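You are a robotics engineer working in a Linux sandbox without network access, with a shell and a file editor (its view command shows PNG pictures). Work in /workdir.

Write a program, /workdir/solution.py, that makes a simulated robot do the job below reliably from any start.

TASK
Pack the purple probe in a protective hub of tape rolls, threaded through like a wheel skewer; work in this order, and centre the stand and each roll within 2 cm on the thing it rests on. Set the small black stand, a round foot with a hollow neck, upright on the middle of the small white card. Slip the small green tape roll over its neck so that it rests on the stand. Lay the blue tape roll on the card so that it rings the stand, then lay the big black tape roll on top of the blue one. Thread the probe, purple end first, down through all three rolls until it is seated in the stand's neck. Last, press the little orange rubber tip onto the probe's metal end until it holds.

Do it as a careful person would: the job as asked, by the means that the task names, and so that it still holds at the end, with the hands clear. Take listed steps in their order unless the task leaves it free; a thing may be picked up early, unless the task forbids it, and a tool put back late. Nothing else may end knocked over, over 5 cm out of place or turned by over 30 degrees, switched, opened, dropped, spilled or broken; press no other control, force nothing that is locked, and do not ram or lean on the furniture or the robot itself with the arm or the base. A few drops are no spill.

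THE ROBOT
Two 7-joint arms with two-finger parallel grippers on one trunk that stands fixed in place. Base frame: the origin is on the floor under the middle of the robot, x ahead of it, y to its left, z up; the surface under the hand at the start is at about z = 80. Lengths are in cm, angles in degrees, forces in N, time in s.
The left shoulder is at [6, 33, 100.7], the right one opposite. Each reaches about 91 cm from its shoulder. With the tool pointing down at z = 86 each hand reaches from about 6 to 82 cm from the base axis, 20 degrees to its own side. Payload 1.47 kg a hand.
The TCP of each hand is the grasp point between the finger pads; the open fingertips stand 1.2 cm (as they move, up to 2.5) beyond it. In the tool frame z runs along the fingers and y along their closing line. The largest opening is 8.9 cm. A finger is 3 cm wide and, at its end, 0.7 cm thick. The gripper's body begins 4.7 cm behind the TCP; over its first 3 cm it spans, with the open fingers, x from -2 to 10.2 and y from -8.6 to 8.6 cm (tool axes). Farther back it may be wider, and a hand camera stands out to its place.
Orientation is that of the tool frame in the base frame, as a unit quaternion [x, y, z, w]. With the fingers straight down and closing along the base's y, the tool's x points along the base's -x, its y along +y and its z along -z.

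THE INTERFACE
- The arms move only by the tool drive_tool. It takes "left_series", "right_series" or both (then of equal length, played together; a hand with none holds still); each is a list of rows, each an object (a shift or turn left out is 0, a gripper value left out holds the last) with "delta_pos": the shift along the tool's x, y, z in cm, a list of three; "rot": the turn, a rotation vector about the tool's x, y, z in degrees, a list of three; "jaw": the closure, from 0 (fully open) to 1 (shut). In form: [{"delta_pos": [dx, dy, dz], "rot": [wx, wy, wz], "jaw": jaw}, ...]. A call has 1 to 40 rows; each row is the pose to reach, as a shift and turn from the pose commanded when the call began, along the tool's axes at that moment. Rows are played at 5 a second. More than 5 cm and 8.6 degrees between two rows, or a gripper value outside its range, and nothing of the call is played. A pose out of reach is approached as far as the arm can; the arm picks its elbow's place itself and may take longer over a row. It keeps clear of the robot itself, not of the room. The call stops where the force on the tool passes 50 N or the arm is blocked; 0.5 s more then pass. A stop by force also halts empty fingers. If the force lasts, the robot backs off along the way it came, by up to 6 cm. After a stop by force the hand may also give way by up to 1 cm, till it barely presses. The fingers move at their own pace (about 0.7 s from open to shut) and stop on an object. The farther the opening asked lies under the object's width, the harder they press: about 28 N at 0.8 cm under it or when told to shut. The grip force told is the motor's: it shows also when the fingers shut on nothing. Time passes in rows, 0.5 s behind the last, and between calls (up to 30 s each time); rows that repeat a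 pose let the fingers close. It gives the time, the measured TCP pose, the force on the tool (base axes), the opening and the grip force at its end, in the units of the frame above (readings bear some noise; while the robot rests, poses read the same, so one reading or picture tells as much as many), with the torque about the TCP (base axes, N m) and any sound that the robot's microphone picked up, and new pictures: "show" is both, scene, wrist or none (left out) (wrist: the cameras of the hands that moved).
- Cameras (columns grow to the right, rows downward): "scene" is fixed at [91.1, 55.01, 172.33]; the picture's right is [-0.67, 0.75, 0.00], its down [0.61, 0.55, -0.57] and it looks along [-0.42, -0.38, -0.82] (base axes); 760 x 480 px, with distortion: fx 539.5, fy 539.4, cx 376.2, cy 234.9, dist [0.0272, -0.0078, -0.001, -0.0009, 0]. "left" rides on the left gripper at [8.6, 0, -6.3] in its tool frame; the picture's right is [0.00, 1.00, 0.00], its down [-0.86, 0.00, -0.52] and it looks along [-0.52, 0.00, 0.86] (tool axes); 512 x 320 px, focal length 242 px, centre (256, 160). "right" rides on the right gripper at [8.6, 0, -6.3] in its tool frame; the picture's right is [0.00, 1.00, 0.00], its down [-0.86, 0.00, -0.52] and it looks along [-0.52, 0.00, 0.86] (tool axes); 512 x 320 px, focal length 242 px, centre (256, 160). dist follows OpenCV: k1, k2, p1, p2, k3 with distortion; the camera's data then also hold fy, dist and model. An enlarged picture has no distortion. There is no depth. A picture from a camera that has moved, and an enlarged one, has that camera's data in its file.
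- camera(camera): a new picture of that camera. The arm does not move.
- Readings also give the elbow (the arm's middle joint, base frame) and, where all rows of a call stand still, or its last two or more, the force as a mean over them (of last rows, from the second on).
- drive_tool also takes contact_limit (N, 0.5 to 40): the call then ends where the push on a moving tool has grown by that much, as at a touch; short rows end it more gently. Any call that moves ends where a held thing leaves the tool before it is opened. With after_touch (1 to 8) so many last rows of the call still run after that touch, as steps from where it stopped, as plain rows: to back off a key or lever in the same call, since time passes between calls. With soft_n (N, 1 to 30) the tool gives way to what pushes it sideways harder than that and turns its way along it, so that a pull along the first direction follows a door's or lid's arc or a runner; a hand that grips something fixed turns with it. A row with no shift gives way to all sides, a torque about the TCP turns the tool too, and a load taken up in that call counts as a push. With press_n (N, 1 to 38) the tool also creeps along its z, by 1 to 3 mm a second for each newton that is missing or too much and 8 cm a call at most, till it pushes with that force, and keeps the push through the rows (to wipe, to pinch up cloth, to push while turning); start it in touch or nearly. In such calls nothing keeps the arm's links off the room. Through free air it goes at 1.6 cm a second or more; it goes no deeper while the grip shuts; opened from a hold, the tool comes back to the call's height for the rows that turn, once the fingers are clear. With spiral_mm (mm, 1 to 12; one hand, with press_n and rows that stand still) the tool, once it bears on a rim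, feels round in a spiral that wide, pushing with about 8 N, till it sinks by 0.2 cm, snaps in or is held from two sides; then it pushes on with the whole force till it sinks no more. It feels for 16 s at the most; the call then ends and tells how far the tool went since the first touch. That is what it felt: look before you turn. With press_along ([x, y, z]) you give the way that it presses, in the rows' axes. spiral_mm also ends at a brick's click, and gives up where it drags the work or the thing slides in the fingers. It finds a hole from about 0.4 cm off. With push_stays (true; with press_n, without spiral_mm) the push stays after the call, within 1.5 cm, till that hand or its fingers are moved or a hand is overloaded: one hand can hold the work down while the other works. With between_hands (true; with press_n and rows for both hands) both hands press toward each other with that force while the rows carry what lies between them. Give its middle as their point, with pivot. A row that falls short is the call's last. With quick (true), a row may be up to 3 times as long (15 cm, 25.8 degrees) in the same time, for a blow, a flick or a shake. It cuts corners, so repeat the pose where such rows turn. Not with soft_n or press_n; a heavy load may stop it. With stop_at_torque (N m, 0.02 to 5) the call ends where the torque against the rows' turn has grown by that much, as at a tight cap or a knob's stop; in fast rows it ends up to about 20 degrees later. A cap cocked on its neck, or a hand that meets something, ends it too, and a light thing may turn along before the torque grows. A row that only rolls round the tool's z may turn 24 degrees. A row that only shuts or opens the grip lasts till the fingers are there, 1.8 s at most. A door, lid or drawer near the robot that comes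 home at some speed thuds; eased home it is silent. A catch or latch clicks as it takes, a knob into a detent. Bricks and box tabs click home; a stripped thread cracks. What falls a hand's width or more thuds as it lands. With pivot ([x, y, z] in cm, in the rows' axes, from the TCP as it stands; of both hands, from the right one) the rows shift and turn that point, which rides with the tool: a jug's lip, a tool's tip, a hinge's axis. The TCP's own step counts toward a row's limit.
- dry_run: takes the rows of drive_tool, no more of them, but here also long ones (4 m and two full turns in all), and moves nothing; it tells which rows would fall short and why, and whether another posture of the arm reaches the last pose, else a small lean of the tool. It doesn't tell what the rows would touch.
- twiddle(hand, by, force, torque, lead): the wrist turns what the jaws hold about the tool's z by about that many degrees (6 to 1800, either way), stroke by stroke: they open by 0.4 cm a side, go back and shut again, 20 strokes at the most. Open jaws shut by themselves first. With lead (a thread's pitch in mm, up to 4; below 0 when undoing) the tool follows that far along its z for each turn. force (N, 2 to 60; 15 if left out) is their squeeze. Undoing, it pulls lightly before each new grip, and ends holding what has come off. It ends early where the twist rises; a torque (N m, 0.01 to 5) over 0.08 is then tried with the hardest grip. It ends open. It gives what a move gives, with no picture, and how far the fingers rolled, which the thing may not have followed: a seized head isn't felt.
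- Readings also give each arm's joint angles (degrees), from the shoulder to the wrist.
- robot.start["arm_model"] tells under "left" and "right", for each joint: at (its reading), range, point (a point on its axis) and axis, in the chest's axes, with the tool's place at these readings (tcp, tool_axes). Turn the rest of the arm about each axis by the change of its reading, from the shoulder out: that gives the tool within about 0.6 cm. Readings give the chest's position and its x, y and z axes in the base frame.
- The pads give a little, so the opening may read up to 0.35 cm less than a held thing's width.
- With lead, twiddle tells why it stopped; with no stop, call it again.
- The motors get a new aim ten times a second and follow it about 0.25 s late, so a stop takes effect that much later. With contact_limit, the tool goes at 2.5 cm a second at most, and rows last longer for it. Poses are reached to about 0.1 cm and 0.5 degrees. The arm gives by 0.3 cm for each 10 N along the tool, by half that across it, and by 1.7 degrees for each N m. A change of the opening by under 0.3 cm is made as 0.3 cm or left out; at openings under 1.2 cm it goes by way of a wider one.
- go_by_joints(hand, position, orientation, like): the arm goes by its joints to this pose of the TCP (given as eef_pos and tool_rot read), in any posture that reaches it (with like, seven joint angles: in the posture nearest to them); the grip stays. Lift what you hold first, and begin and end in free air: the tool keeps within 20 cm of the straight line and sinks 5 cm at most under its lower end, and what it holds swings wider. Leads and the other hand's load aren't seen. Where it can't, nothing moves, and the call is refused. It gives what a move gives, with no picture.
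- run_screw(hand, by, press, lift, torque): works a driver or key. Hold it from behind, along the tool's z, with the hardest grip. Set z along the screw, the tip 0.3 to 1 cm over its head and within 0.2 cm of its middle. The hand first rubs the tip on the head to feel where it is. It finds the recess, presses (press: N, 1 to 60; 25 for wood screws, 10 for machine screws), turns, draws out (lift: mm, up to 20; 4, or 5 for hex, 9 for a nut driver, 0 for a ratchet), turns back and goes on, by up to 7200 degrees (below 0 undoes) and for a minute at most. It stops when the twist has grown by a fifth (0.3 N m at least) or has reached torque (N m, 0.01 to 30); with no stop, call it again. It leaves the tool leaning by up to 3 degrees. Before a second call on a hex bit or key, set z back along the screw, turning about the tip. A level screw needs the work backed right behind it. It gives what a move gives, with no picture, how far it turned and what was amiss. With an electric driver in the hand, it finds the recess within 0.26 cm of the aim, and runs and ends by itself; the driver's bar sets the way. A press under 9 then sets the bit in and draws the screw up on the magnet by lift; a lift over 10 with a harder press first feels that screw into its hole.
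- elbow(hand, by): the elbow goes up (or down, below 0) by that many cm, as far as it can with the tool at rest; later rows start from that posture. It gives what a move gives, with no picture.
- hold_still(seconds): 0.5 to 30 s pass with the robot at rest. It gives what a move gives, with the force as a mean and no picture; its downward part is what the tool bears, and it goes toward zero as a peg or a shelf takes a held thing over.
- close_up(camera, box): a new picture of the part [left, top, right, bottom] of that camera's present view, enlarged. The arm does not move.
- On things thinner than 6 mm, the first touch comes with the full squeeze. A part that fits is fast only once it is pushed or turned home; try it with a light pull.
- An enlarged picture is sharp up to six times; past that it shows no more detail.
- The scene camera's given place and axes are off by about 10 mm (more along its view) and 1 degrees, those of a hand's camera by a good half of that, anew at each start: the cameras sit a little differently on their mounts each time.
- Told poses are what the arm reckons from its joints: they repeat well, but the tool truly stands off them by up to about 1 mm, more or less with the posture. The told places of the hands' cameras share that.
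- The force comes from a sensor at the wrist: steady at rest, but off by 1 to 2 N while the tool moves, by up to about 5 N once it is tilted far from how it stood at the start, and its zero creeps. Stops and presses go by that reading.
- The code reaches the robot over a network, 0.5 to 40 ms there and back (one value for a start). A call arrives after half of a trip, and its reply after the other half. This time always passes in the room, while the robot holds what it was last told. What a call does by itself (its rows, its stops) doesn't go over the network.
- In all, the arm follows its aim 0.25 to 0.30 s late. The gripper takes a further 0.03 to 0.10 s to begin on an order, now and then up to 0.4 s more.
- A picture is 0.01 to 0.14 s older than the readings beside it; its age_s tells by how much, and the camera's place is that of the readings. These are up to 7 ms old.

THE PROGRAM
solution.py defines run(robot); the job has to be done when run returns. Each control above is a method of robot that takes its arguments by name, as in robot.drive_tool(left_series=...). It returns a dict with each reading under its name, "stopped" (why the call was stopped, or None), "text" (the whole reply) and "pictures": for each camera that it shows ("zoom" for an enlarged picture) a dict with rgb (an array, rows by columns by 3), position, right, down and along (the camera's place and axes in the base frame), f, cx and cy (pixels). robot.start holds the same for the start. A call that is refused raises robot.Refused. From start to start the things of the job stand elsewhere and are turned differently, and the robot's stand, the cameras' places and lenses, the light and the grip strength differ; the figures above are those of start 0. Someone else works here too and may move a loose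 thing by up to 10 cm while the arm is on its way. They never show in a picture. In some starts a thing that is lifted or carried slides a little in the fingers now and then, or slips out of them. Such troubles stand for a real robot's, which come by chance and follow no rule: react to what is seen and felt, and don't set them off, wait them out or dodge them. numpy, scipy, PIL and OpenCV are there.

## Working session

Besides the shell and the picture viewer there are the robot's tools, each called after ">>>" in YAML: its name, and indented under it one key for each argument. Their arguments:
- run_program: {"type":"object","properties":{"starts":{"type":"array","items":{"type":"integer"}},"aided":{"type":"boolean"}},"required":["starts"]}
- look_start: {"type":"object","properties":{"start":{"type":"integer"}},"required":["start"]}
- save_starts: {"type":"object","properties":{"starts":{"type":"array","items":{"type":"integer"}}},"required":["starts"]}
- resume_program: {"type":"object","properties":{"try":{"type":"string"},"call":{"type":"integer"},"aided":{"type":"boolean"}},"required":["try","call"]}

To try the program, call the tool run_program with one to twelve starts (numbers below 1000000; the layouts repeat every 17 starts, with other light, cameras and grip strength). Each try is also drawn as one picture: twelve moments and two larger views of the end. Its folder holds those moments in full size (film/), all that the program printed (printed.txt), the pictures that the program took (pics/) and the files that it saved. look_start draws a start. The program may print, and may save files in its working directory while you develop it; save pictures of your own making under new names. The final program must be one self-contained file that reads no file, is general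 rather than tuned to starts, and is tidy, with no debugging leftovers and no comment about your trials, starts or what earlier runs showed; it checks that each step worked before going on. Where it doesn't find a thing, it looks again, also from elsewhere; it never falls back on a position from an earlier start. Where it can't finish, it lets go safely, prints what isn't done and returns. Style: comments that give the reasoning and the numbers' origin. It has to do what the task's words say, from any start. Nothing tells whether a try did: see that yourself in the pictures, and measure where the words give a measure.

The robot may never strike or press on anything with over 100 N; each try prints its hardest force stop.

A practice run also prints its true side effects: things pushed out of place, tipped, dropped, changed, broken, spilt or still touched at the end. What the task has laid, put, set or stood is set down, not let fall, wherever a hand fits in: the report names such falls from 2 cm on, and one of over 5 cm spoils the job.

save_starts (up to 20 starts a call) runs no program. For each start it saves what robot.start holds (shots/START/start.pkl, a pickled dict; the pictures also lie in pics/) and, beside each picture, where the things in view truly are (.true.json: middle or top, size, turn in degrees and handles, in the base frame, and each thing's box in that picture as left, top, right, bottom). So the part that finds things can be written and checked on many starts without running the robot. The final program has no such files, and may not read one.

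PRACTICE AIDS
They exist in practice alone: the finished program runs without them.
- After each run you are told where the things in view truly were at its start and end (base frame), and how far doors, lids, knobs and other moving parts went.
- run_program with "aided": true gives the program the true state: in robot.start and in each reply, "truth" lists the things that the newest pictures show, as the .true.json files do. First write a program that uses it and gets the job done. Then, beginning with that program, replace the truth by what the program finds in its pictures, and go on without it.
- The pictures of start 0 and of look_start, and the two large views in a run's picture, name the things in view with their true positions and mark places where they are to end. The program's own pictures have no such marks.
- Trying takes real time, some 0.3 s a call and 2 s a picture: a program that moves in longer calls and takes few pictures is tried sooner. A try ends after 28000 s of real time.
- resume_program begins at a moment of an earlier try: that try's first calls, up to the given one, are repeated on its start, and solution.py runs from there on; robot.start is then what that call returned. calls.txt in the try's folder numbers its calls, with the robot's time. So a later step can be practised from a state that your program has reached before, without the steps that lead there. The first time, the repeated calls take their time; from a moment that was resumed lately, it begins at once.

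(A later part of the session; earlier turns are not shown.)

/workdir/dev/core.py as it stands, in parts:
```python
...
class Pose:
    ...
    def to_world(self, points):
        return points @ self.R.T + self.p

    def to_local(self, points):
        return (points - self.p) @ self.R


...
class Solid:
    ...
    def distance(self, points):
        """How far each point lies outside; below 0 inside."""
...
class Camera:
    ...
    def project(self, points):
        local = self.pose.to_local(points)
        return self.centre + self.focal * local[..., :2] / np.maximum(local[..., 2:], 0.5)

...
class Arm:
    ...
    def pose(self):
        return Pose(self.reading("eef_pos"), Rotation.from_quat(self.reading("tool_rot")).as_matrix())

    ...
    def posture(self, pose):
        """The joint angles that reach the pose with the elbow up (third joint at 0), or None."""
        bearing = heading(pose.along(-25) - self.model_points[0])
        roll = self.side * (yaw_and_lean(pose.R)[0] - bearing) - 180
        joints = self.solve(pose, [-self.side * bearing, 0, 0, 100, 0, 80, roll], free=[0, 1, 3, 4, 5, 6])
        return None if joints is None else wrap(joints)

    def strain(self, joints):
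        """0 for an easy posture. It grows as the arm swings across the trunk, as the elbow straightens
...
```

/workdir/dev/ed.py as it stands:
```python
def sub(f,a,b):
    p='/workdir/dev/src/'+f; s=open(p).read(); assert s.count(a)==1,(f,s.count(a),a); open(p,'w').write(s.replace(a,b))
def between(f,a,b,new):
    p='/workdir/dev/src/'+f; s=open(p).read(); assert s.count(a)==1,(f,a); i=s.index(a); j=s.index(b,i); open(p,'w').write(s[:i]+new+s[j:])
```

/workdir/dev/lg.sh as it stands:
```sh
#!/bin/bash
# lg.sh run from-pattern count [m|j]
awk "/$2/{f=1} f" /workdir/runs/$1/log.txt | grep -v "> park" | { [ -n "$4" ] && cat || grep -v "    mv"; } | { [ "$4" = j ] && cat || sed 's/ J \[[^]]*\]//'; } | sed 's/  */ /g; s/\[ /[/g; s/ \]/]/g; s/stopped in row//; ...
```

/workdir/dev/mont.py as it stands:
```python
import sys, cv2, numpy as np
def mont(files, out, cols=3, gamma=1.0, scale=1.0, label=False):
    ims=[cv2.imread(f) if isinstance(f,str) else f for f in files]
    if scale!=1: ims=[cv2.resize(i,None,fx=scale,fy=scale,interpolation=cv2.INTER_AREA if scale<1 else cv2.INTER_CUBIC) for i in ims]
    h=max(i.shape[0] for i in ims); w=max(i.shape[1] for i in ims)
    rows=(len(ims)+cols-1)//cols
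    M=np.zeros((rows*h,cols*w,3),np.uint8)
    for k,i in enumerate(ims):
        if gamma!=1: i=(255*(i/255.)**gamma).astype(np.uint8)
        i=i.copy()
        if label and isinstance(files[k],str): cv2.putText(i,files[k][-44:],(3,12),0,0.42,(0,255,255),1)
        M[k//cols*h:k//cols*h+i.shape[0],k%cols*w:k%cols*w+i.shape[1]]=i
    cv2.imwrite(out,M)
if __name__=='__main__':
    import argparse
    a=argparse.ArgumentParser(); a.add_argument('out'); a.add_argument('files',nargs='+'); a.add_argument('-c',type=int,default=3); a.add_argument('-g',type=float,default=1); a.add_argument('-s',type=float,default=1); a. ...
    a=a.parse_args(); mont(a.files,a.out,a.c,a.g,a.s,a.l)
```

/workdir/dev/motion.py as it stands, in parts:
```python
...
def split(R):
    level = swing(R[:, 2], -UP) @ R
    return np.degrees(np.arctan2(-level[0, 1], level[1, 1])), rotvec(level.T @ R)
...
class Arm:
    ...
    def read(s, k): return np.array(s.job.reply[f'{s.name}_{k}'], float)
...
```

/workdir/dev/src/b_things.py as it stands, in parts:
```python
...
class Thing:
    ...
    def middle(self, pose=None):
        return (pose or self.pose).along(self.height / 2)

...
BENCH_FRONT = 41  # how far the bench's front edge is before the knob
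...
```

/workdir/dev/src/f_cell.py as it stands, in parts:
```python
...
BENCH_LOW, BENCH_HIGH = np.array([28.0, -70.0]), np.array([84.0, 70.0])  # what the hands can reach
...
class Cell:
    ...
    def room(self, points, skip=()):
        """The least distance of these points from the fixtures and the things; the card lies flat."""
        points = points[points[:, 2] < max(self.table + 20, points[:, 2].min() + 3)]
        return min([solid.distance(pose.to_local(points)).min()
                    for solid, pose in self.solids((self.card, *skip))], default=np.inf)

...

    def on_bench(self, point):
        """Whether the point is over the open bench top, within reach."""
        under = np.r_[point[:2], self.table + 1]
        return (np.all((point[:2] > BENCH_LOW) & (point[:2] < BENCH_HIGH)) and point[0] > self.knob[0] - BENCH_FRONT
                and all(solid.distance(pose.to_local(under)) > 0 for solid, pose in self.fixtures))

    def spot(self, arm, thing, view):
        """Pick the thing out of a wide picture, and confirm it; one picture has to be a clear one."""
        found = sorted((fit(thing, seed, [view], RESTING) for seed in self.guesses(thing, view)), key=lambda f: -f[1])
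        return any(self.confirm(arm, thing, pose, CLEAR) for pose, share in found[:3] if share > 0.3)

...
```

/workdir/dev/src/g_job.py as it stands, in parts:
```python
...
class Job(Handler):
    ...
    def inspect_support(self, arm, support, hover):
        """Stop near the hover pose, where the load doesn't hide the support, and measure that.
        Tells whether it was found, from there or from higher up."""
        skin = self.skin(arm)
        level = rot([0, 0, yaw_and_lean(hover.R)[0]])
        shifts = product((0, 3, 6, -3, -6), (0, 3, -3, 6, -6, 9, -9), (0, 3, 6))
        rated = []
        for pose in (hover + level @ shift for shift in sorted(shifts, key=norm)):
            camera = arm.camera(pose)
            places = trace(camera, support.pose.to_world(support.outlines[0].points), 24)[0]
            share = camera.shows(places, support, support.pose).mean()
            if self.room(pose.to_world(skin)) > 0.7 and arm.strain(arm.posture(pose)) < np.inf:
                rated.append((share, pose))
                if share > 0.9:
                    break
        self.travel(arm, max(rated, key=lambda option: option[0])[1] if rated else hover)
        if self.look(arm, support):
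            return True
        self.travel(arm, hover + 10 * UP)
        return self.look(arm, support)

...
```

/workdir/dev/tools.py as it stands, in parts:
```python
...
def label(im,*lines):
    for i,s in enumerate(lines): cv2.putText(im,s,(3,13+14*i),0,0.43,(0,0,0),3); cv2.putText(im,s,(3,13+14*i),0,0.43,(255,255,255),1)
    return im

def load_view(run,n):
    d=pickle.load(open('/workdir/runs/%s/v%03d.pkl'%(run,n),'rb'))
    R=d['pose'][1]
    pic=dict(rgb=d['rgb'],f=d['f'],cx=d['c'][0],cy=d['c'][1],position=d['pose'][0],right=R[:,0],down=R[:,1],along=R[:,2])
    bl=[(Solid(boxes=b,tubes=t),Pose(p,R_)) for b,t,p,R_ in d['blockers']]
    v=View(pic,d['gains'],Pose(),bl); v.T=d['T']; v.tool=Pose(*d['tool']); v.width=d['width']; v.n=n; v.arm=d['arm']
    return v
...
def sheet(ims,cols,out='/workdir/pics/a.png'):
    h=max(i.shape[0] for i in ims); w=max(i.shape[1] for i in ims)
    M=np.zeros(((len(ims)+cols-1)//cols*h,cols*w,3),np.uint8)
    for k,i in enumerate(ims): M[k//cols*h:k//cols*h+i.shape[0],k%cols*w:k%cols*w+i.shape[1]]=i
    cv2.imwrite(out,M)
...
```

>>> run_program:
  starts: [0,15,8]
  aided: true

```text
start 0: the program ran to its end; ended at 583 s after 313 calls; force stops 0; side effects: none; picture: runs/030_start0/film.png
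truly, at the start (base frame, cm): probe stand middle [69.8, 9.5, 82.7], turned -131.0 degrees; test log card middle [55.7, 7.7, 80.0], turned 77.0 degrees; insulating tape middle [49.7, 24.5, 80.9], turned 8.0 degrees; masking tape middle [60.2, 51.9, 81.2], turned -163.0 degrees; duct tape middle [45.9, -38.3, 82.4], turned 58.0 degrees; touch probe middle [45.6, -10.0, 80.8], turned -90.0 degrees; probe stand well top [69.8, 9.5, 80.8], turned -131.0 degrees; rubber tip middle [63.0, -2.0, 81.1], turned -90.0 degrees; meter switch middle [71.3, -16.7, 85.7], turned to 60.0 degrees (shut 0.0, open 60.0); log button middle [68.7, -23.5, 85.2], slid to -0.0 (shut 0.0, open 0.4)
truly, at the end (base frame, cm): probe stand middle [56.4, 7.9, 82.8], turned -127.0 degrees; test log card middle [56.4, 7.8, 80.0], turned 77.0 degrees; insulating tape middle [56.7, 7.9, 82.3], turned 7.0 degrees; masking tape middle [56.1, 7.9, 81.3], turned -161.0 degrees; duct tape middle [56.2, 8.0, 85.0], turned 57.0 degrees; touch probe middle [56.6, 7.9, 87.3], turned -120.0 degrees
truly, parts that move: meter switch turns from 0 (shut) to 60 (open) degrees: 60 at the start, 60 to 60 on the way, 60 at the end; log button slides from 0 (shut) to 4 (open) mm: -0 at the start, -0 to -0 on the way, -0 at the end; stop knob slides from 0 (shut) to 8 (open) mm: 0 at the start, 0 to 0 on the way, 0 at the end; plus jog button slides from 0 (shut) to 4 (open) mm: -0 at the start, -0 to -0 on the way, -0 at the end; minus jog button slides from 0 (shut) to 4 (open) mm: -0 at the start, -0 to -0 on the way, -0 at the end; turntable turns from 0 (shut) to 90 (open) degrees: 90 at the start, 90 to 90 on the way, 90 at the end; sweep button slides from 0 (shut) to 4 (open) mm: -0 at the start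, -0 to -0 on the way, -0 at the end; force plate slides from 0 (shut) to 0 (open) mm: -0 at the start, -0 to -0 on the way, -0 at the end
FORCED DROP stand at 5.7
dropped; trying again
set the stand on the card: done
FORCED DROP green roll at 9.4
dropped; trying again
slip the green roll over its neck: done
FORCED DROP blue roll at 7.7
dropped; trying again
lay the blue roll round the stand: done
FORCED DROP black roll at 13.6
dropped; trying again
lay the black roll on the blue one: done
FORCED DROP probe at 4.3
dropped; trying again
seat the probe in the neck: done
FORCED DROP rubber tip at 13.4
dropped; trying again
press the rubber tip onto the probe: done
All steps are done.

start 15: the program ran to its end; ended at 349 s after 169 calls; force stops 0; side effects: probe stand was dropped, not set down; picture: runs/030_start15/film.png
truly, at the start (base frame, cm): probe stand middle [76.4, 7.5, 82.7], turned 11.0 degrees; test log card middle [50.7, 18.1, 80.0], turned 47.0 degrees; insulating tape middle [48.9, 3.0, 80.9], turned 66.0 degrees; masking tape middle [58.4, 36.5, 81.2], turned -29.0 degrees; duct tape middle [59.9, -44.7, 82.4], turned -157.0 degrees; touch probe middle [50.6, -15.0, 80.8], turned -90.0 degrees; probe stand well top [76.4, 7.5, 80.8], turned 11.0 degrees; rubber tip middle [68.0, -7.0, 81.1], turned -90.0 degrees; plus jog button middle [74.2, 32.3, 85.6], slid to -0.0 (shut 0.0, open 0.4); minus jog button middle [74.2, 36.3, 85.6], slid to -0.0 (shut 0.0, open 0.4); stop knob middle [79.3, 29.9, 87.9], slid to 0.0 (shut 0.0, open 0.8); sweep button middle [74.2, 40.7, 85.6], slid to -0.0 (shut 0.0, open 0.4)
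truly, at the end (base frame, cm): test log card middle [51.0, 17.7, 80.0], turned 45.0 degrees; insulating tape middle [48.9, 3.0, 80.9], turned 66.0 degrees; masking tape middle [58.4, 36.5, 81.2], turned -29.0 degrees; duct tape middle [59.9, -44.7, 82.4], turned -157.0 degrees; touch probe middle [50.6, -15.0, 80.8], turned -90.0 degrees
truly, parts that move: plus jog button slides from 0 (shut) to 4 (open) mm: -0 at the start, -0 to -0 on the way, -0 at the end; minus jog button slides from 0 (shut) to 4 (open) mm: -0 at the start, -0 to -0 on the way, -0 at the end; stop knob slides from 0 (shut) to 8 (open) mm: 0 at the start, 0 to 0 on the way, 0 at the end; sweep button slides from 0 (shut) to 4 (open) mm: -0 at the start, -0 to -0 on the way, -0 at the end; angle dial turns from -120 (shut) to 120 (open) degrees: 120 at the start, 120 to 120 on the way, 120 at the end; speed dial turns from -40 (shut) to 40 (open) degrees: 40 at the start, 40 to 40 on the way, 40 at the end; go button slides from 0 (shut) to 4 (open) mm: -0 at the start, -0 to -0 on the way, -0 at the end; turntable turns from 0 (shut) to 90 (open) degrees: 90 at the start, 90 to 90 on the way, 90 at the end
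FORCED DROP stand at 9.0
dropped; trying again
Stopped: the stand is nowhere to be seen.
Not done: set the stand on the card; slip the green roll over its neck; lay the blue roll round the stand; lay the black roll on the blue one; seat the probe in the neck; press the rubber tip onto the probe.

start 8: the program ran to its end; ended at 670 s after 336 calls; force stops 0; side effects: duct tape was let fall 4 cm into its place; picture: runs/030_start8/film.png
truly, at the start (base frame, cm): probe stand middle [75.1, -7.0, 82.7], turned 80.0 degrees; test log card middle [56.0, 23.0, 80.0], turned 97.0 degrees; insulating tape middle [56.2, 12.5, 80.9], turned -169.0 degrees; masking tape middle [51.2, 43.7, 81.2], turned 15.0 degrees; duct tape middle [53.8, -44.5, 82.4], turned -139.0 degrees; touch probe middle [50.6, -10.0, 80.8], turned -90.0 degrees; probe stand well top [75.1, -7.0, 80.8], turned 80.0 degrees; rubber tip middle [68.0, -2.0, 81.1], turned -90.0 degrees
truly, at the end (base frame, cm): probe stand middle [55.9, 23.0, 82.8], turned 117.0 degrees; test log card middle [56.0, 23.0, 80.0], turned 97.0 degrees; insulating tape middle [55.7, 23.3, 82.3], turned -167.0 degrees; masking tape middle [55.7, 23.2, 81.3], turned 20.0 degrees; duct tape middle [55.5, 23.1, 85.0], turned -74.0 degrees; touch probe middle [55.9, 23.2, 87.3], turned -93.0 degrees; probe stand well top [55.9, 23.0, 80.9], turned 117.0 degrees; rubber tip middle [55.9, 23.2, 93.8], turned 34.0 degrees
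truly, parts that move: plus jog button slides from 0 (shut) to 4 (open) mm: -0 at the start, -0 to -0 on the way, -0 at the end; stop knob slides from 0 (shut) to 8 (open) mm: 0 at the start, 0 to 0 on the way, 0 at the end; minus jog button slides from 0 (shut) to 4 (open) mm: -0 at the start, -0 to -0 on the way, -0 at the end; angle dial turns from -120 (shut) to 120 (open) degrees: 120 at the start, 120 to 120 on the way, 120 at the end; turntable turns from 0 (shut) to 90 (open) degrees: 90 at the start, 90 to 90 on the way, 90 at the end; force plate slides from 0 (shut) to 0 (open) mm: -0 at the start, -0 to -0 on the way, -0 at the end; sweep button slides from 0 (shut) to 4 (open) mm: -0 at the start, -0 to -0 on the way, -0 at the end; home button slides from 0 (shut) to 4 (open) mm: -0 at the start, -0 to -0 on the way, -0 at the end
FORCED DROP stand at 8.5
dropped; trying again
set the stand on the card: done
FORCED DROP green roll at 5.5
dropped; trying again
slip the green roll over its neck: done
FORCED DROP blue roll at 9.2
dropped; trying again
lay the blue roll round the stand: done
FORCED DROP black roll at 10.4
dropped; trying again
FORCED DROP probe at 9.4
dropped; trying again
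seat the probe in the neck: done
the rubber tip slipped out of the fingers; trying again
press the rubber tip onto the probe: done
All steps are done.
```

```bash
cd /workdir; grep -H "mount" runs/030*/log.txt | cut -c1-140; for f in $(grep -l "slipped out" runs/*/log.txt); do echo $f; grep -B4 "RAISED Setback('the .* slipped out" $f | grep "mv " | tail -6 | sed 's/ J \[[^]]*\]//; s/  */ /g' | cut -c1-110; done 2>/dev/null | head -90; grep -c . runs/030_start8/log.txt; dev/lg.sh 030_start8 "> press_on" 60 m | grep -v "examine rub"
```

```text
runs/030_start0/log.txt:  30.4 c21    mount [-0.07 -0.22  0.23] [0.43 0.15 0.12] table 80.03
runs/030_start0/log.txt:  58.5 c37    mount [-0.63  0.13  0.06] [0.27 0.06 0.06] table 80.03
runs/030_start15/log.txt:  31.4 c21    mount [ 0.01  0.1  -1.51] [-0.16 -0.21 -0.1 ] table 80.01
runs/030_start15/log.txt:  61.0 c37    mount [ 0.23 -0.07 -0.77] [ 0.53 -0.04  0.26] table 80.01
runs/030_start8/log.txt:  31.1 c21    mount [-0.2  -0.32 -0.75] [ 0.16 -0.09 -0.06] table 80.00
runs/030_start8/log.txt:  60.3 c36    mount [-0.6   0.08  0.17] [ 0.02 -0.1   0.26] table 80.00
runs/014_start2/log.txt
 271.8 c152 mv r 16 [52.06 4.7 96.53] w 0.0 F [-0.5 0. -0.1] stopped in row 12 (right hand): the held thing le
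runs/015_start1/log.txt
 85.4 c51 mv l 14 contact=5 [57.27 3.1 85.25] w 5.47 F [ 0.2 -0.1 -0.1] 
 86.8 c52 mv l 2 [57.26 3.1 85.28] w 2.69 F [0. 0. 0.4] 
 88.5 c53 mv l 5 [57.25 3.02 88.29] w 0.0 F [ 0.3 -0.3 -0.1] stopped in row 5 (left hand): the held thing left
runs/015_start4/log.txt
 89.4 c54 mv l 8 [54.04 8.13 91.36] w 0.0 F [-0.2 0. -0.1] stopped in row 5 (left hand): the held thing left t
runs/015_start5/log.txt
 146.2 c87 mv l 11 [50.69 11.42 91.85] w 0.0 F [ 0. -0.1 0. ] stopped in row 5 (left hand): the held thing lef
runs/016_start1/log.txt
 152.6 c87 mv l 17 [ 43.46 -11.58 90.77] w 0.0 F [ 0.1 -0.1 -0.5] stopped in row 17 (left hand): the held thin
runs/016_start6/log.txt
 137.4 c74 mv l 11 contact=5 [48.54 12.29 82.52] w 8.88 F [ 0.1 -0.2 0.2] 
 139.4 c75 mv l 2 [48.53 12.3 82.51] w 6.07 F [-0.1 -0.2 0.3] 
 141.3 c76 mv l 5 [48.51 12.26 85.51] w 1.79 F [ 0. -0.2 -0.1] stopped in row 5 (left hand): the held thing le
 300.1 c163 mv l 0 [ 48.12 20.51 108.1 ] w 0.0 F [ 0.7 6.1 -1.3] stopped (left hand): the held thing left the 
runs/018_start1/log.txt
 88.1 c54 mv l 7 [51.67 -4.55 91.26] w 0.0 F [ 0.2 0. -0.2] stopped in row 7 (left hand): the held thing left 
 89.4 c55 mv l 2 [51.66 -4.57 91.26] w 5.47 F [ 0.2 0. -0.1] 
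runs/018_start12/log.txt
 269.5 c147 mv r 14 [60.11 1.56 92.08] w 0.0 F [-0.2 0. -0.2] stopped in row 8 (right hand): the held thing le
 270.6 c148 mv r 2 [60.08 1.59 92.1 ] w 3.47 F [ 0.1 0. -0.1] 
runs/018_start8/log.txt
 196.6 c108 mv l 5 [ 51.38 21.82 105.92] w 2.75 F [-0.4 1.2 -0.3] 
 198.3 c109 mv l 0 [ 29.99 48.08 107.96] w 2.75 F [-0.4 0.8 0.3] 
 200.9 c110 mv r 25 [ 50.99 -23.76 91. ] w 0.0 F [ 0.1 -0.1 -0.2] stopped in row 10 (right hand): the held thi
 202.2 c111 mv r 2 [ 50.98 -23.77 90.99] w 4.25 F [-0.1 -0.1 -0.1] 
runs/019_start6/log.txt
 866.5 c501 mv l 24 [42.4 13.28 95.58] w 0.0 F [ 0.7 -1.9 0.1] stopped in row 7 (left hand): the held thing le
 867.9 c502 mv l 2 [42.42 13.26 95.62] w 4.0 F [ 0.9 -2. 0. ] 
1178.6 c689 mv l 24 [42.38 13.33 91.24] w 0.0 F [ 0.6 -2.2 0. ] stopped in row 5 (left hand): the held thing l
1179.9 c690 mv l 2 [42.38 13.33 91.24] w 4.0 F [ 1. -2.1 0.1] 
1220.0 c714 mv l 24 [42.26 12.95 90.75] w 0.0 F [ 0.8 -2. 0.2] stopped in row 4 (left hand): the held thing le
1221.3 c715 mv l 2 [42.28 12.95 90.76] w 4.0 F [ 0.9 -2.1 0.1] 
runs/020_start5/log.txt
 98.9 c57 mv l 10 [61.89 0.59 90.66] w 0.0 F [-0.3 -0.3 -0.8] stopped in row 6 (left hand): the held thing lef
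 100.2 c58 mv l 2 [61.89 0.59 90.66] w 5.48 F [-0.3 -0.3 -0.2] 
 135.0 c71 mv r 9 [59.86 4.7 90.21] w 0.0 F [1.5 0.3 0.3] stopped in row 7 (right hand): the held thing left t
 136.3 c72 mv r 2 [59.83 4.74 90.2 ] w 5.48 F [0.9 0.5 0.6] 
 497.8 c265 mv r 22 [ 43.23 -22.29 88.17] w 0.0 F [0. 0.3 0.1] stopped in row 3 (right hand): the held thing l
 499.1 c266 mv r 2 [ 43.25 -22.28 88.18] w 4.0 F [0.7 0.4 0.1] 
runs/020_start6/log.txt
 543.0 c289 mv l 23 [42.26 11.49 87.4 ] w 0.0 F [ 0.6 -0.4 0. ] stopped in row 3 (left hand): the held thing l
 544.4 c290 mv l 2 [42.26 11.47 87.42] w 4.0 F [ 0.7 -0.4 -0.1] 
runs/021_start11/log.txt
 273.7 c149 mv r 14 [54.6 5.2 94.72] w 0.0 F [-0.2 -0.4 -0.1] stopped in row 10 (right hand): the held thing l
 275.1 c150 mv r 2 [54.62 5.2 94.73] w 3.48 F [-0.3 0. 0.1] 
runs/021_start2/log.txt
 147.7 c84 mv l 8 [55.01 9.87 88.39] w 0.0 F [ 0.1 0.4 -0.5] stopped in row 5 (left hand): the held thing left
 149.2 c85 mv l 2 [54.97 9.88 88.38] w 8.89 F [-0.5 -0.2 0. ] 
 198.7 c114 mv l 15 [46.87 31.65 90.18] w 0.0 F [-0.3 -0.3 -0.5] stopped in row 4 (left hand): the held thing 
 200.0 c115 mv l 2 [46.91 31.64 90.13] w 4.0 F [-0.1 -0.6 -0.4] 
runs/022_start20/log.txt
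 112.3 c64 mv l 14 [49.33 5.93 89.32] w 0.0 F [0.2 0.4 0. ] stopped in row 8 (left hand): the held thing left 
 113.7 c65 mv l 2 [49.36 5.94 89.33] w 5.51 F [0.1 0.1 0.1] 
runs/022_start21/log.txt
 178.7 c107 mv l 23 [42.33 5.39 90.89] w 0.0 F [-0.2 -0.2 0.1] stopped in row 23 (left hand): the held thing l
 180.0 c108 mv l 2 [42.32 5.39 90.88] w 4.0 F [-0.3 -0.2 0.2] 
runs/022_start29/log.txt
 270.2 c149 mv r 14 [57.98 3.74 93.27] w 0.0 F [0.2 0. 0.3] stopped in row 9 (right hand): the held thing left
 271.5 c150 mv r 2 [57.98 3.73 93.27] w 3.48 F [ 0.4 0. -0.2] 
runs/023_start1/log.txt
 88.5 c57 mv l 2 [52.93 -5.84 89.28] w 5.47 F [ 0.1 0. -0.1] 
 154.5 c90 mv r 8 [ 49.04 -12.51 89.27] w 0.0 F [ 0.2 -0.7 -0.8] stopped in row 5 (right hand): the held thing
 155.9 c91 mv r 2 [ 49.04 -12.51 89.26] w 5.51 F [-0.2 -0.4 -0.3] 
 423.6 c238 mv l 3 [ 46.1 -12.56 90.54] w 1.56 F [ 0.2 -0.1 -1.2] 
 425.6 c239 mv l 7 [ 46.07 -12.52 99.53] w 0.95 F [ 0.1 -0.1 -1. ] 
 426.9 c240 mv l 2 [ 46.07 -12.52 99.53] w 3.94 F [ 0.1 0. -0.4] 
runs/023_start14/log.txt
 96.3 c59 mv l 14 [56.07 9.38 89.27] w 0.0 F [ 0.8 -0.2 -0.3] stopped in row 9 (left hand): the held thing lef
 97.6 c60 mv l 2 [56.03 9.37 89.27] w 5.47 F [ 0.4 -0.1 -0.3] 
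 123.2 c72 mv l 9 [50.09 -0.71 90.98] w 0.0 F [-0.1 -0.9 0.1] stopped in row 8 (left hand): the held thing lef
 124.5 c73 mv l 2 [50.12 -0.67 90.93] w 5.53 F [ 0.4 -0.2 -0.3] 
 211.2 c120 mv l 19 [54.12 36.73 90.12] w 0.0 F [ 0.2 -0.2 -0.3] stopped in row 4 (left hand): the held thing 
 212.5 c121 mv l 2 [54.11 36.71 90.11] w 4.0 F [ 0.3 -0.2 -0.3] 
runs/024_start109/log.txt
 215.4 c126 mv l 18 [ 39.1 -19.95 88.5 ] w 0.0 F [-0.5 0.5 0.3] stopped in row 4 (left hand): the held thing l
 216.7 c127 mv l 2 [ 39.08 -19.98 88.52] w 4.0 F [-0.5 0. 0.1] 
 277.9 c160 mv l 18 [ 39.09 -20.26 89.65] w 0.0 F [-0.5 0.1 0.4] stopped in row 4 (left hand): the held thing 
 279.3 c161 mv l 2 [ 39.1 -20.25 89.63] w 4.0 F [ 0. -0.2 0.5] 
runs/025_start6/log.txt
 219.2 c121 mv l 22 [45.18 20.87 93.29] w 0.0 F [ 0.2 -0.3 0.4] stopped in row 8 (left hand): the held thing l
 220.5 c122 mv l 2 [45.19 20.87 93.25] w 4.0 F [ 0.2 -0.1 0. ] 
 473.6 c246 mv l 16 [40.49 5.43 90.97] w 0.0 F [ 0.3 -0.7 0.1] stopped in row 7 (left hand): the held thing le
 474.9 c247 mv l 2 [40.48 5.42 90.96] w 4.0 F [ 0.3 -0.9 0.2] 
runs/026_start4/log.txt
 249.2 c141 mv l 23 [46.42 40.46 93.35] w 0.0 F [ 0.2 0.1 -0.1] stopped in row 6 (left hand): the held thing l
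 250.7 c142 mv l 2 [46.39 40.45 93.36] w 3.99 F [ 0.4 -0.1 -0.2] 
 273.2 c154 mv l 21 [46.03 17.66 91.27] w 0.0 F [ 0.7 0.3 -0.5] stopped in row 14 (left hand): the held thing 
531
c263 > press_on left 
c263 > plan_yaw left 
c263 -> 45
c264 mv l 15 [65.92 14.67 94.23] w 0.0 F [-0.4 1.2 -0.9]  10  the held thing left the tool
c265 mv l 2 [65.9 14.65 94.22] w 3.47 F [-0.3 1. -0.5] 
c265 < press_on RAISED Setback('the rubber tip slipped out of the fingers')
c265 > search rubber tip
c266 mv l 23 [60. 14.8 108.11] w 3.47 F [0.1 1.3 -0.4] 
c268 mv l 6 [53.19 10.53 106.08] w 3.47 F [-0.2 1.2 -0.3] 
c271 mv l 9 [42.97 13.1 101.65] w 3.47 F [0. 1.2 -0.4] 
c274 mv l 4 [43. 13.14 105.99] w 3.47 F [0.2 1. -0.6] 
c275 mv l 0 [49.12 -2.2 105.95] w 3.47 F [0.2 0.7 -0.6] 
c276 mv l 4 [49.01 -2.18 101.26] w 3.47 F [0. 0.5 -0.6] 
c279 mv l 14 [65.26 7.48 104.91] w 3.47 F [-0.6 0.9 -0.4] 
c282 mv l 9 [58.57 23.48 102.66] w 3.47 F [-0.4 1.5 -0.5] 
c284 agree 1.00
c284 agree 1.00
c284 agree 1.00
c284 agree 1.00
c284 -> True
c284 > pick rubber tip 
c284 > plan_grasp rubber tip 
c284 grasp left [55.43 10.06 82.57] -166.4188901480894 [-0. 65. -0.] 1.45 3.5 cpu 0.3
c285 mv l 4 [54.98 23.46 106.03] w 3.47 F [-0.3 1.4 -0.2] 
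c286 mv l 0 [48.06 8.25 106.03] w 3.47 F [0.4 1.1 -0.3] 
c287 mv l 11 [48. 8.35 86.05] w 3.47 F [0. 1. -0.2] 
c288 mv l 2 [48. 8.35 86.07] w 3.47 F [0.1 0.8 -0.1] 
c289 v117 confirm rubber tip q 1.00 [57.32 10.5 80.8] tilt 90.0 ERR [0.12 0.1 0.] ttilt 90
c289 v117 confirm rubber tip q 1.00 [57.44 10.53 80.61] tilt 91.4 ERR [0.24 0.13 -0.19] ttilt 90
c290 mv l 7 contact=5 [53.78 9.68 83.41] w 3.47 F [0.2 1.2 -0.4] 
c291 v118 confirm rubber tip q 1.00 [57.31 10.49 80.79] tilt 90.0 ERR [0.11 0.09 -0.01] ttilt 90
c291 v118 confirm rubber tip q 1.00 [57.35 10.49 80.71] tilt 89.9 ERR [0.15 0.09 -0.09] ttilt 90
c291 > grab left rubber tip 
c292 mv l 10 contact=5 [55.46 10.08 82.53] w 3.47 F [0. 0.8 -0.5] 
c293 mv l 2 [55.46 10.07 82.52] w 1.53 F [-0.2 1. -0.5] 
c294 mv l 5 [55.51 10.1 83.57] w 1.53 F [-0.1 1. -0.7] 
c294 -> True
c294 > press_on left 
c294 > plan_yaw left 
c294 -> 195
c295 mv l 22 [57.15 23.58 98.85] w 1.56 F [-0.8 0.6 -0.8] 
c296 v119 look_in_hand rubber tip q 1.00 [55.58 23.12 97.15] tilt 1.3 ERR [0.08 0.02 0.05] ttilt 1
c297 v120 sight_probe probe q 0.99 [55.83 23.05 87.31] tilt 0.0 ERR [-0.07 -0.05 0.01] ttilt 0
c297 v120 sight_probe probe q 0.99 [55.83 23.05 87.31] tilt 0.0 ERR [-0.07 -0.05 0.01] ttilt 0
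c298 mv l 4 [57.32 23.48 96.98] w 1.56 F [-0.7 0.2 -0.6] 
c299 mv l 26 contact=11 [57.46 23.5 96.6] w 1.56 F [-0.8 0.5 0.6]  10  TOUCH
c300 v121 look_in_hand rubber tip q 1.00 [55.93 23.09 94.88] tilt 2.1 ERR [0.13 0.09 0.08] ttilt 2
c301 v122 sight_probe probe q 0.94 [56.04 23.11 87.4] tilt 0.0 ERR [0.04 0.01 0.1] ttilt 1
c301 v122 sight_probe probe q 0.94 [56.04 23.11 87.4] tilt 0.0 ERR [0.04 0.01 0.1] ttilt 1
c302 mv l 3 [57.36 23.57 97.08] w 1.56 F [-0.8 0.6 -0.9] 
c303 mv l 3 [57.45 23.43 97.1] w 1.56 F [-0.6 0.4 -0.7] 
c304 mv l 3 [57.52 23.48 97.17] w 1.56 F [-0.6 0.7 -0.7] 
c305 mv l 26 contact=11 [57.61 23.46 96.69] w 1.56 F [-1.2 0.4 1.2]  10  TOUCH
c306 v123 look_in_hand rubber tip q 1.00 [56.07 23.06 94.9] tilt 0.7 ERR [-0.03 0.06 0.1] ttilt 4
c307 v124 sight_probe probe q 0.96 [55.97 23.1 87.42] tilt 0.1 ERR [0.07 -0. 0.12] ttilt 0
```

```bash
cd /workdir/dev; cat > t_edge.py <<'EOF'
from tools import *
import re
ims=[]
for run in ['030_start0','030_start8','030_start15','024_start103','024_start105','024_start108']:
    L=open('/workdir/runs/%s/log.txt'%run).read()
    knob=np.array(re.findall(r'knob \[(.*?)\]',L)[-1].split(),float)
    best=None
    for n in range(19,32):
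        v=load_view(run,n)
        pts=np.array([[knob[0]-36,y,80] for y in np.arange(-60,60,2.)]); px=v.project(pts)
        k=np.all((px>0)&(px<v.size),1).sum()
        if v.focal<300 and (best is None or k>best[0]): best=k,v,px
    k,v,px=best
    im=np.ascontiguousarray((255*np.clip(v.rgb[:,:,::-1]/255,0,1)**.7).astype(np.uint8))
    for u in px:
        if abs(u).max()<3000: cv2.circle(im,(int(u[0]),int(u[1])),1,(0,0,255),-1)
    ims.append(label(im,run+' knob %s'%knob[:2]))
sheet(ims,3)
EOF
python3 t_edge.py; grep -n "BENCH_FRONT" src/*
```

```text
src/b_things.py:151:BENCH_FRONT = 41  # how far the bench's front edge is before the knob
src/f_cell.py:145:        return (np.all((point[:2] > BENCH_LOW) & (point[:2] < BENCH_HIGH)) and point[0] > self.knob[0] - BENCH_FRONT
```

View /workdir/pics/a.png

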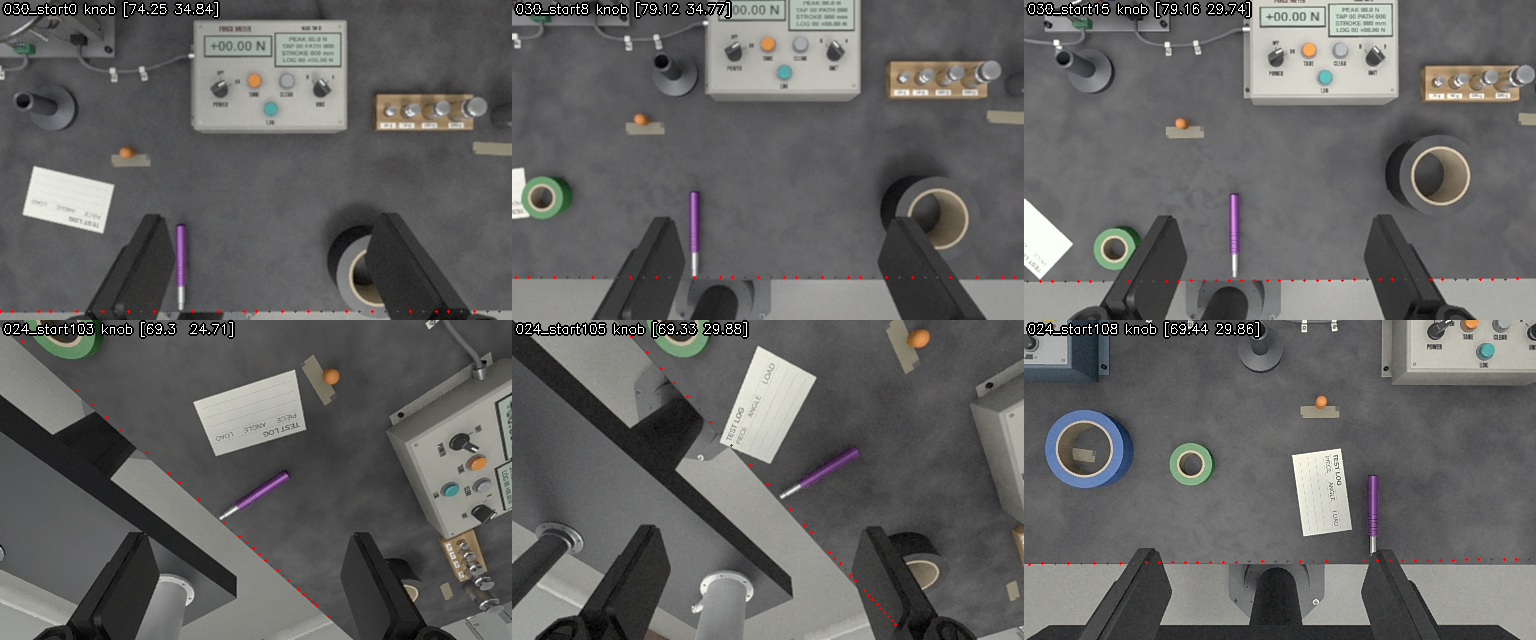

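```bash
cd /workdir/dev; python3 - <<'EOF'
from ed import *
sub('b_things.py','BENCH_FRONT = 41','BENCH_FRONT = 36')
between('f_cell.py','    def on_bench(self, point):','    def spot(self','''    def on_bench(self, point, inset=-5):
        """Whether the point is over the open bench top, within reach, and that far behind the front
        edge; a first guess at a thing near that edge may fall 5 cm before it."""
        under = np.r_[point[:2], self.table + 1]
        return (np.all((point[:2] > BENCH_LOW) & (point[:2] < BENCH_HIGH))
                and point[0] > self.knob[0] - BENCH_FRONT + inset
                and all(solid.distance(pose.to_local(under)) > 0 for solid, pose in self.fixtures))

''')
sub('g_job.py','''            if self.room(pose.to_world(skin)) > 0.7 and arm.strain(arm.posture(pose)) < np.inf:
''','''            if (self.room(pose.to_world(skin)) > 0.7 and arm.strain(arm.posture(pose)) < np.inf
                    and self.on_bench(arm.load.middle(pose @ arm.in_hand), inset=5)):
''')
sub('g_job.py','''        """Stop near the hover pose, where the load doesn't hide the support, and measure that.
        Tells whether it was found, from there or from higher up."""''','''        """Stop near the hover pose, where the load is over the bench but doesn't hide the support, and
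        measure that. Tells whether it was found, from there or from higher up."""''')
EOF
python3 build.py hook.py
```

```text
(no output)
```

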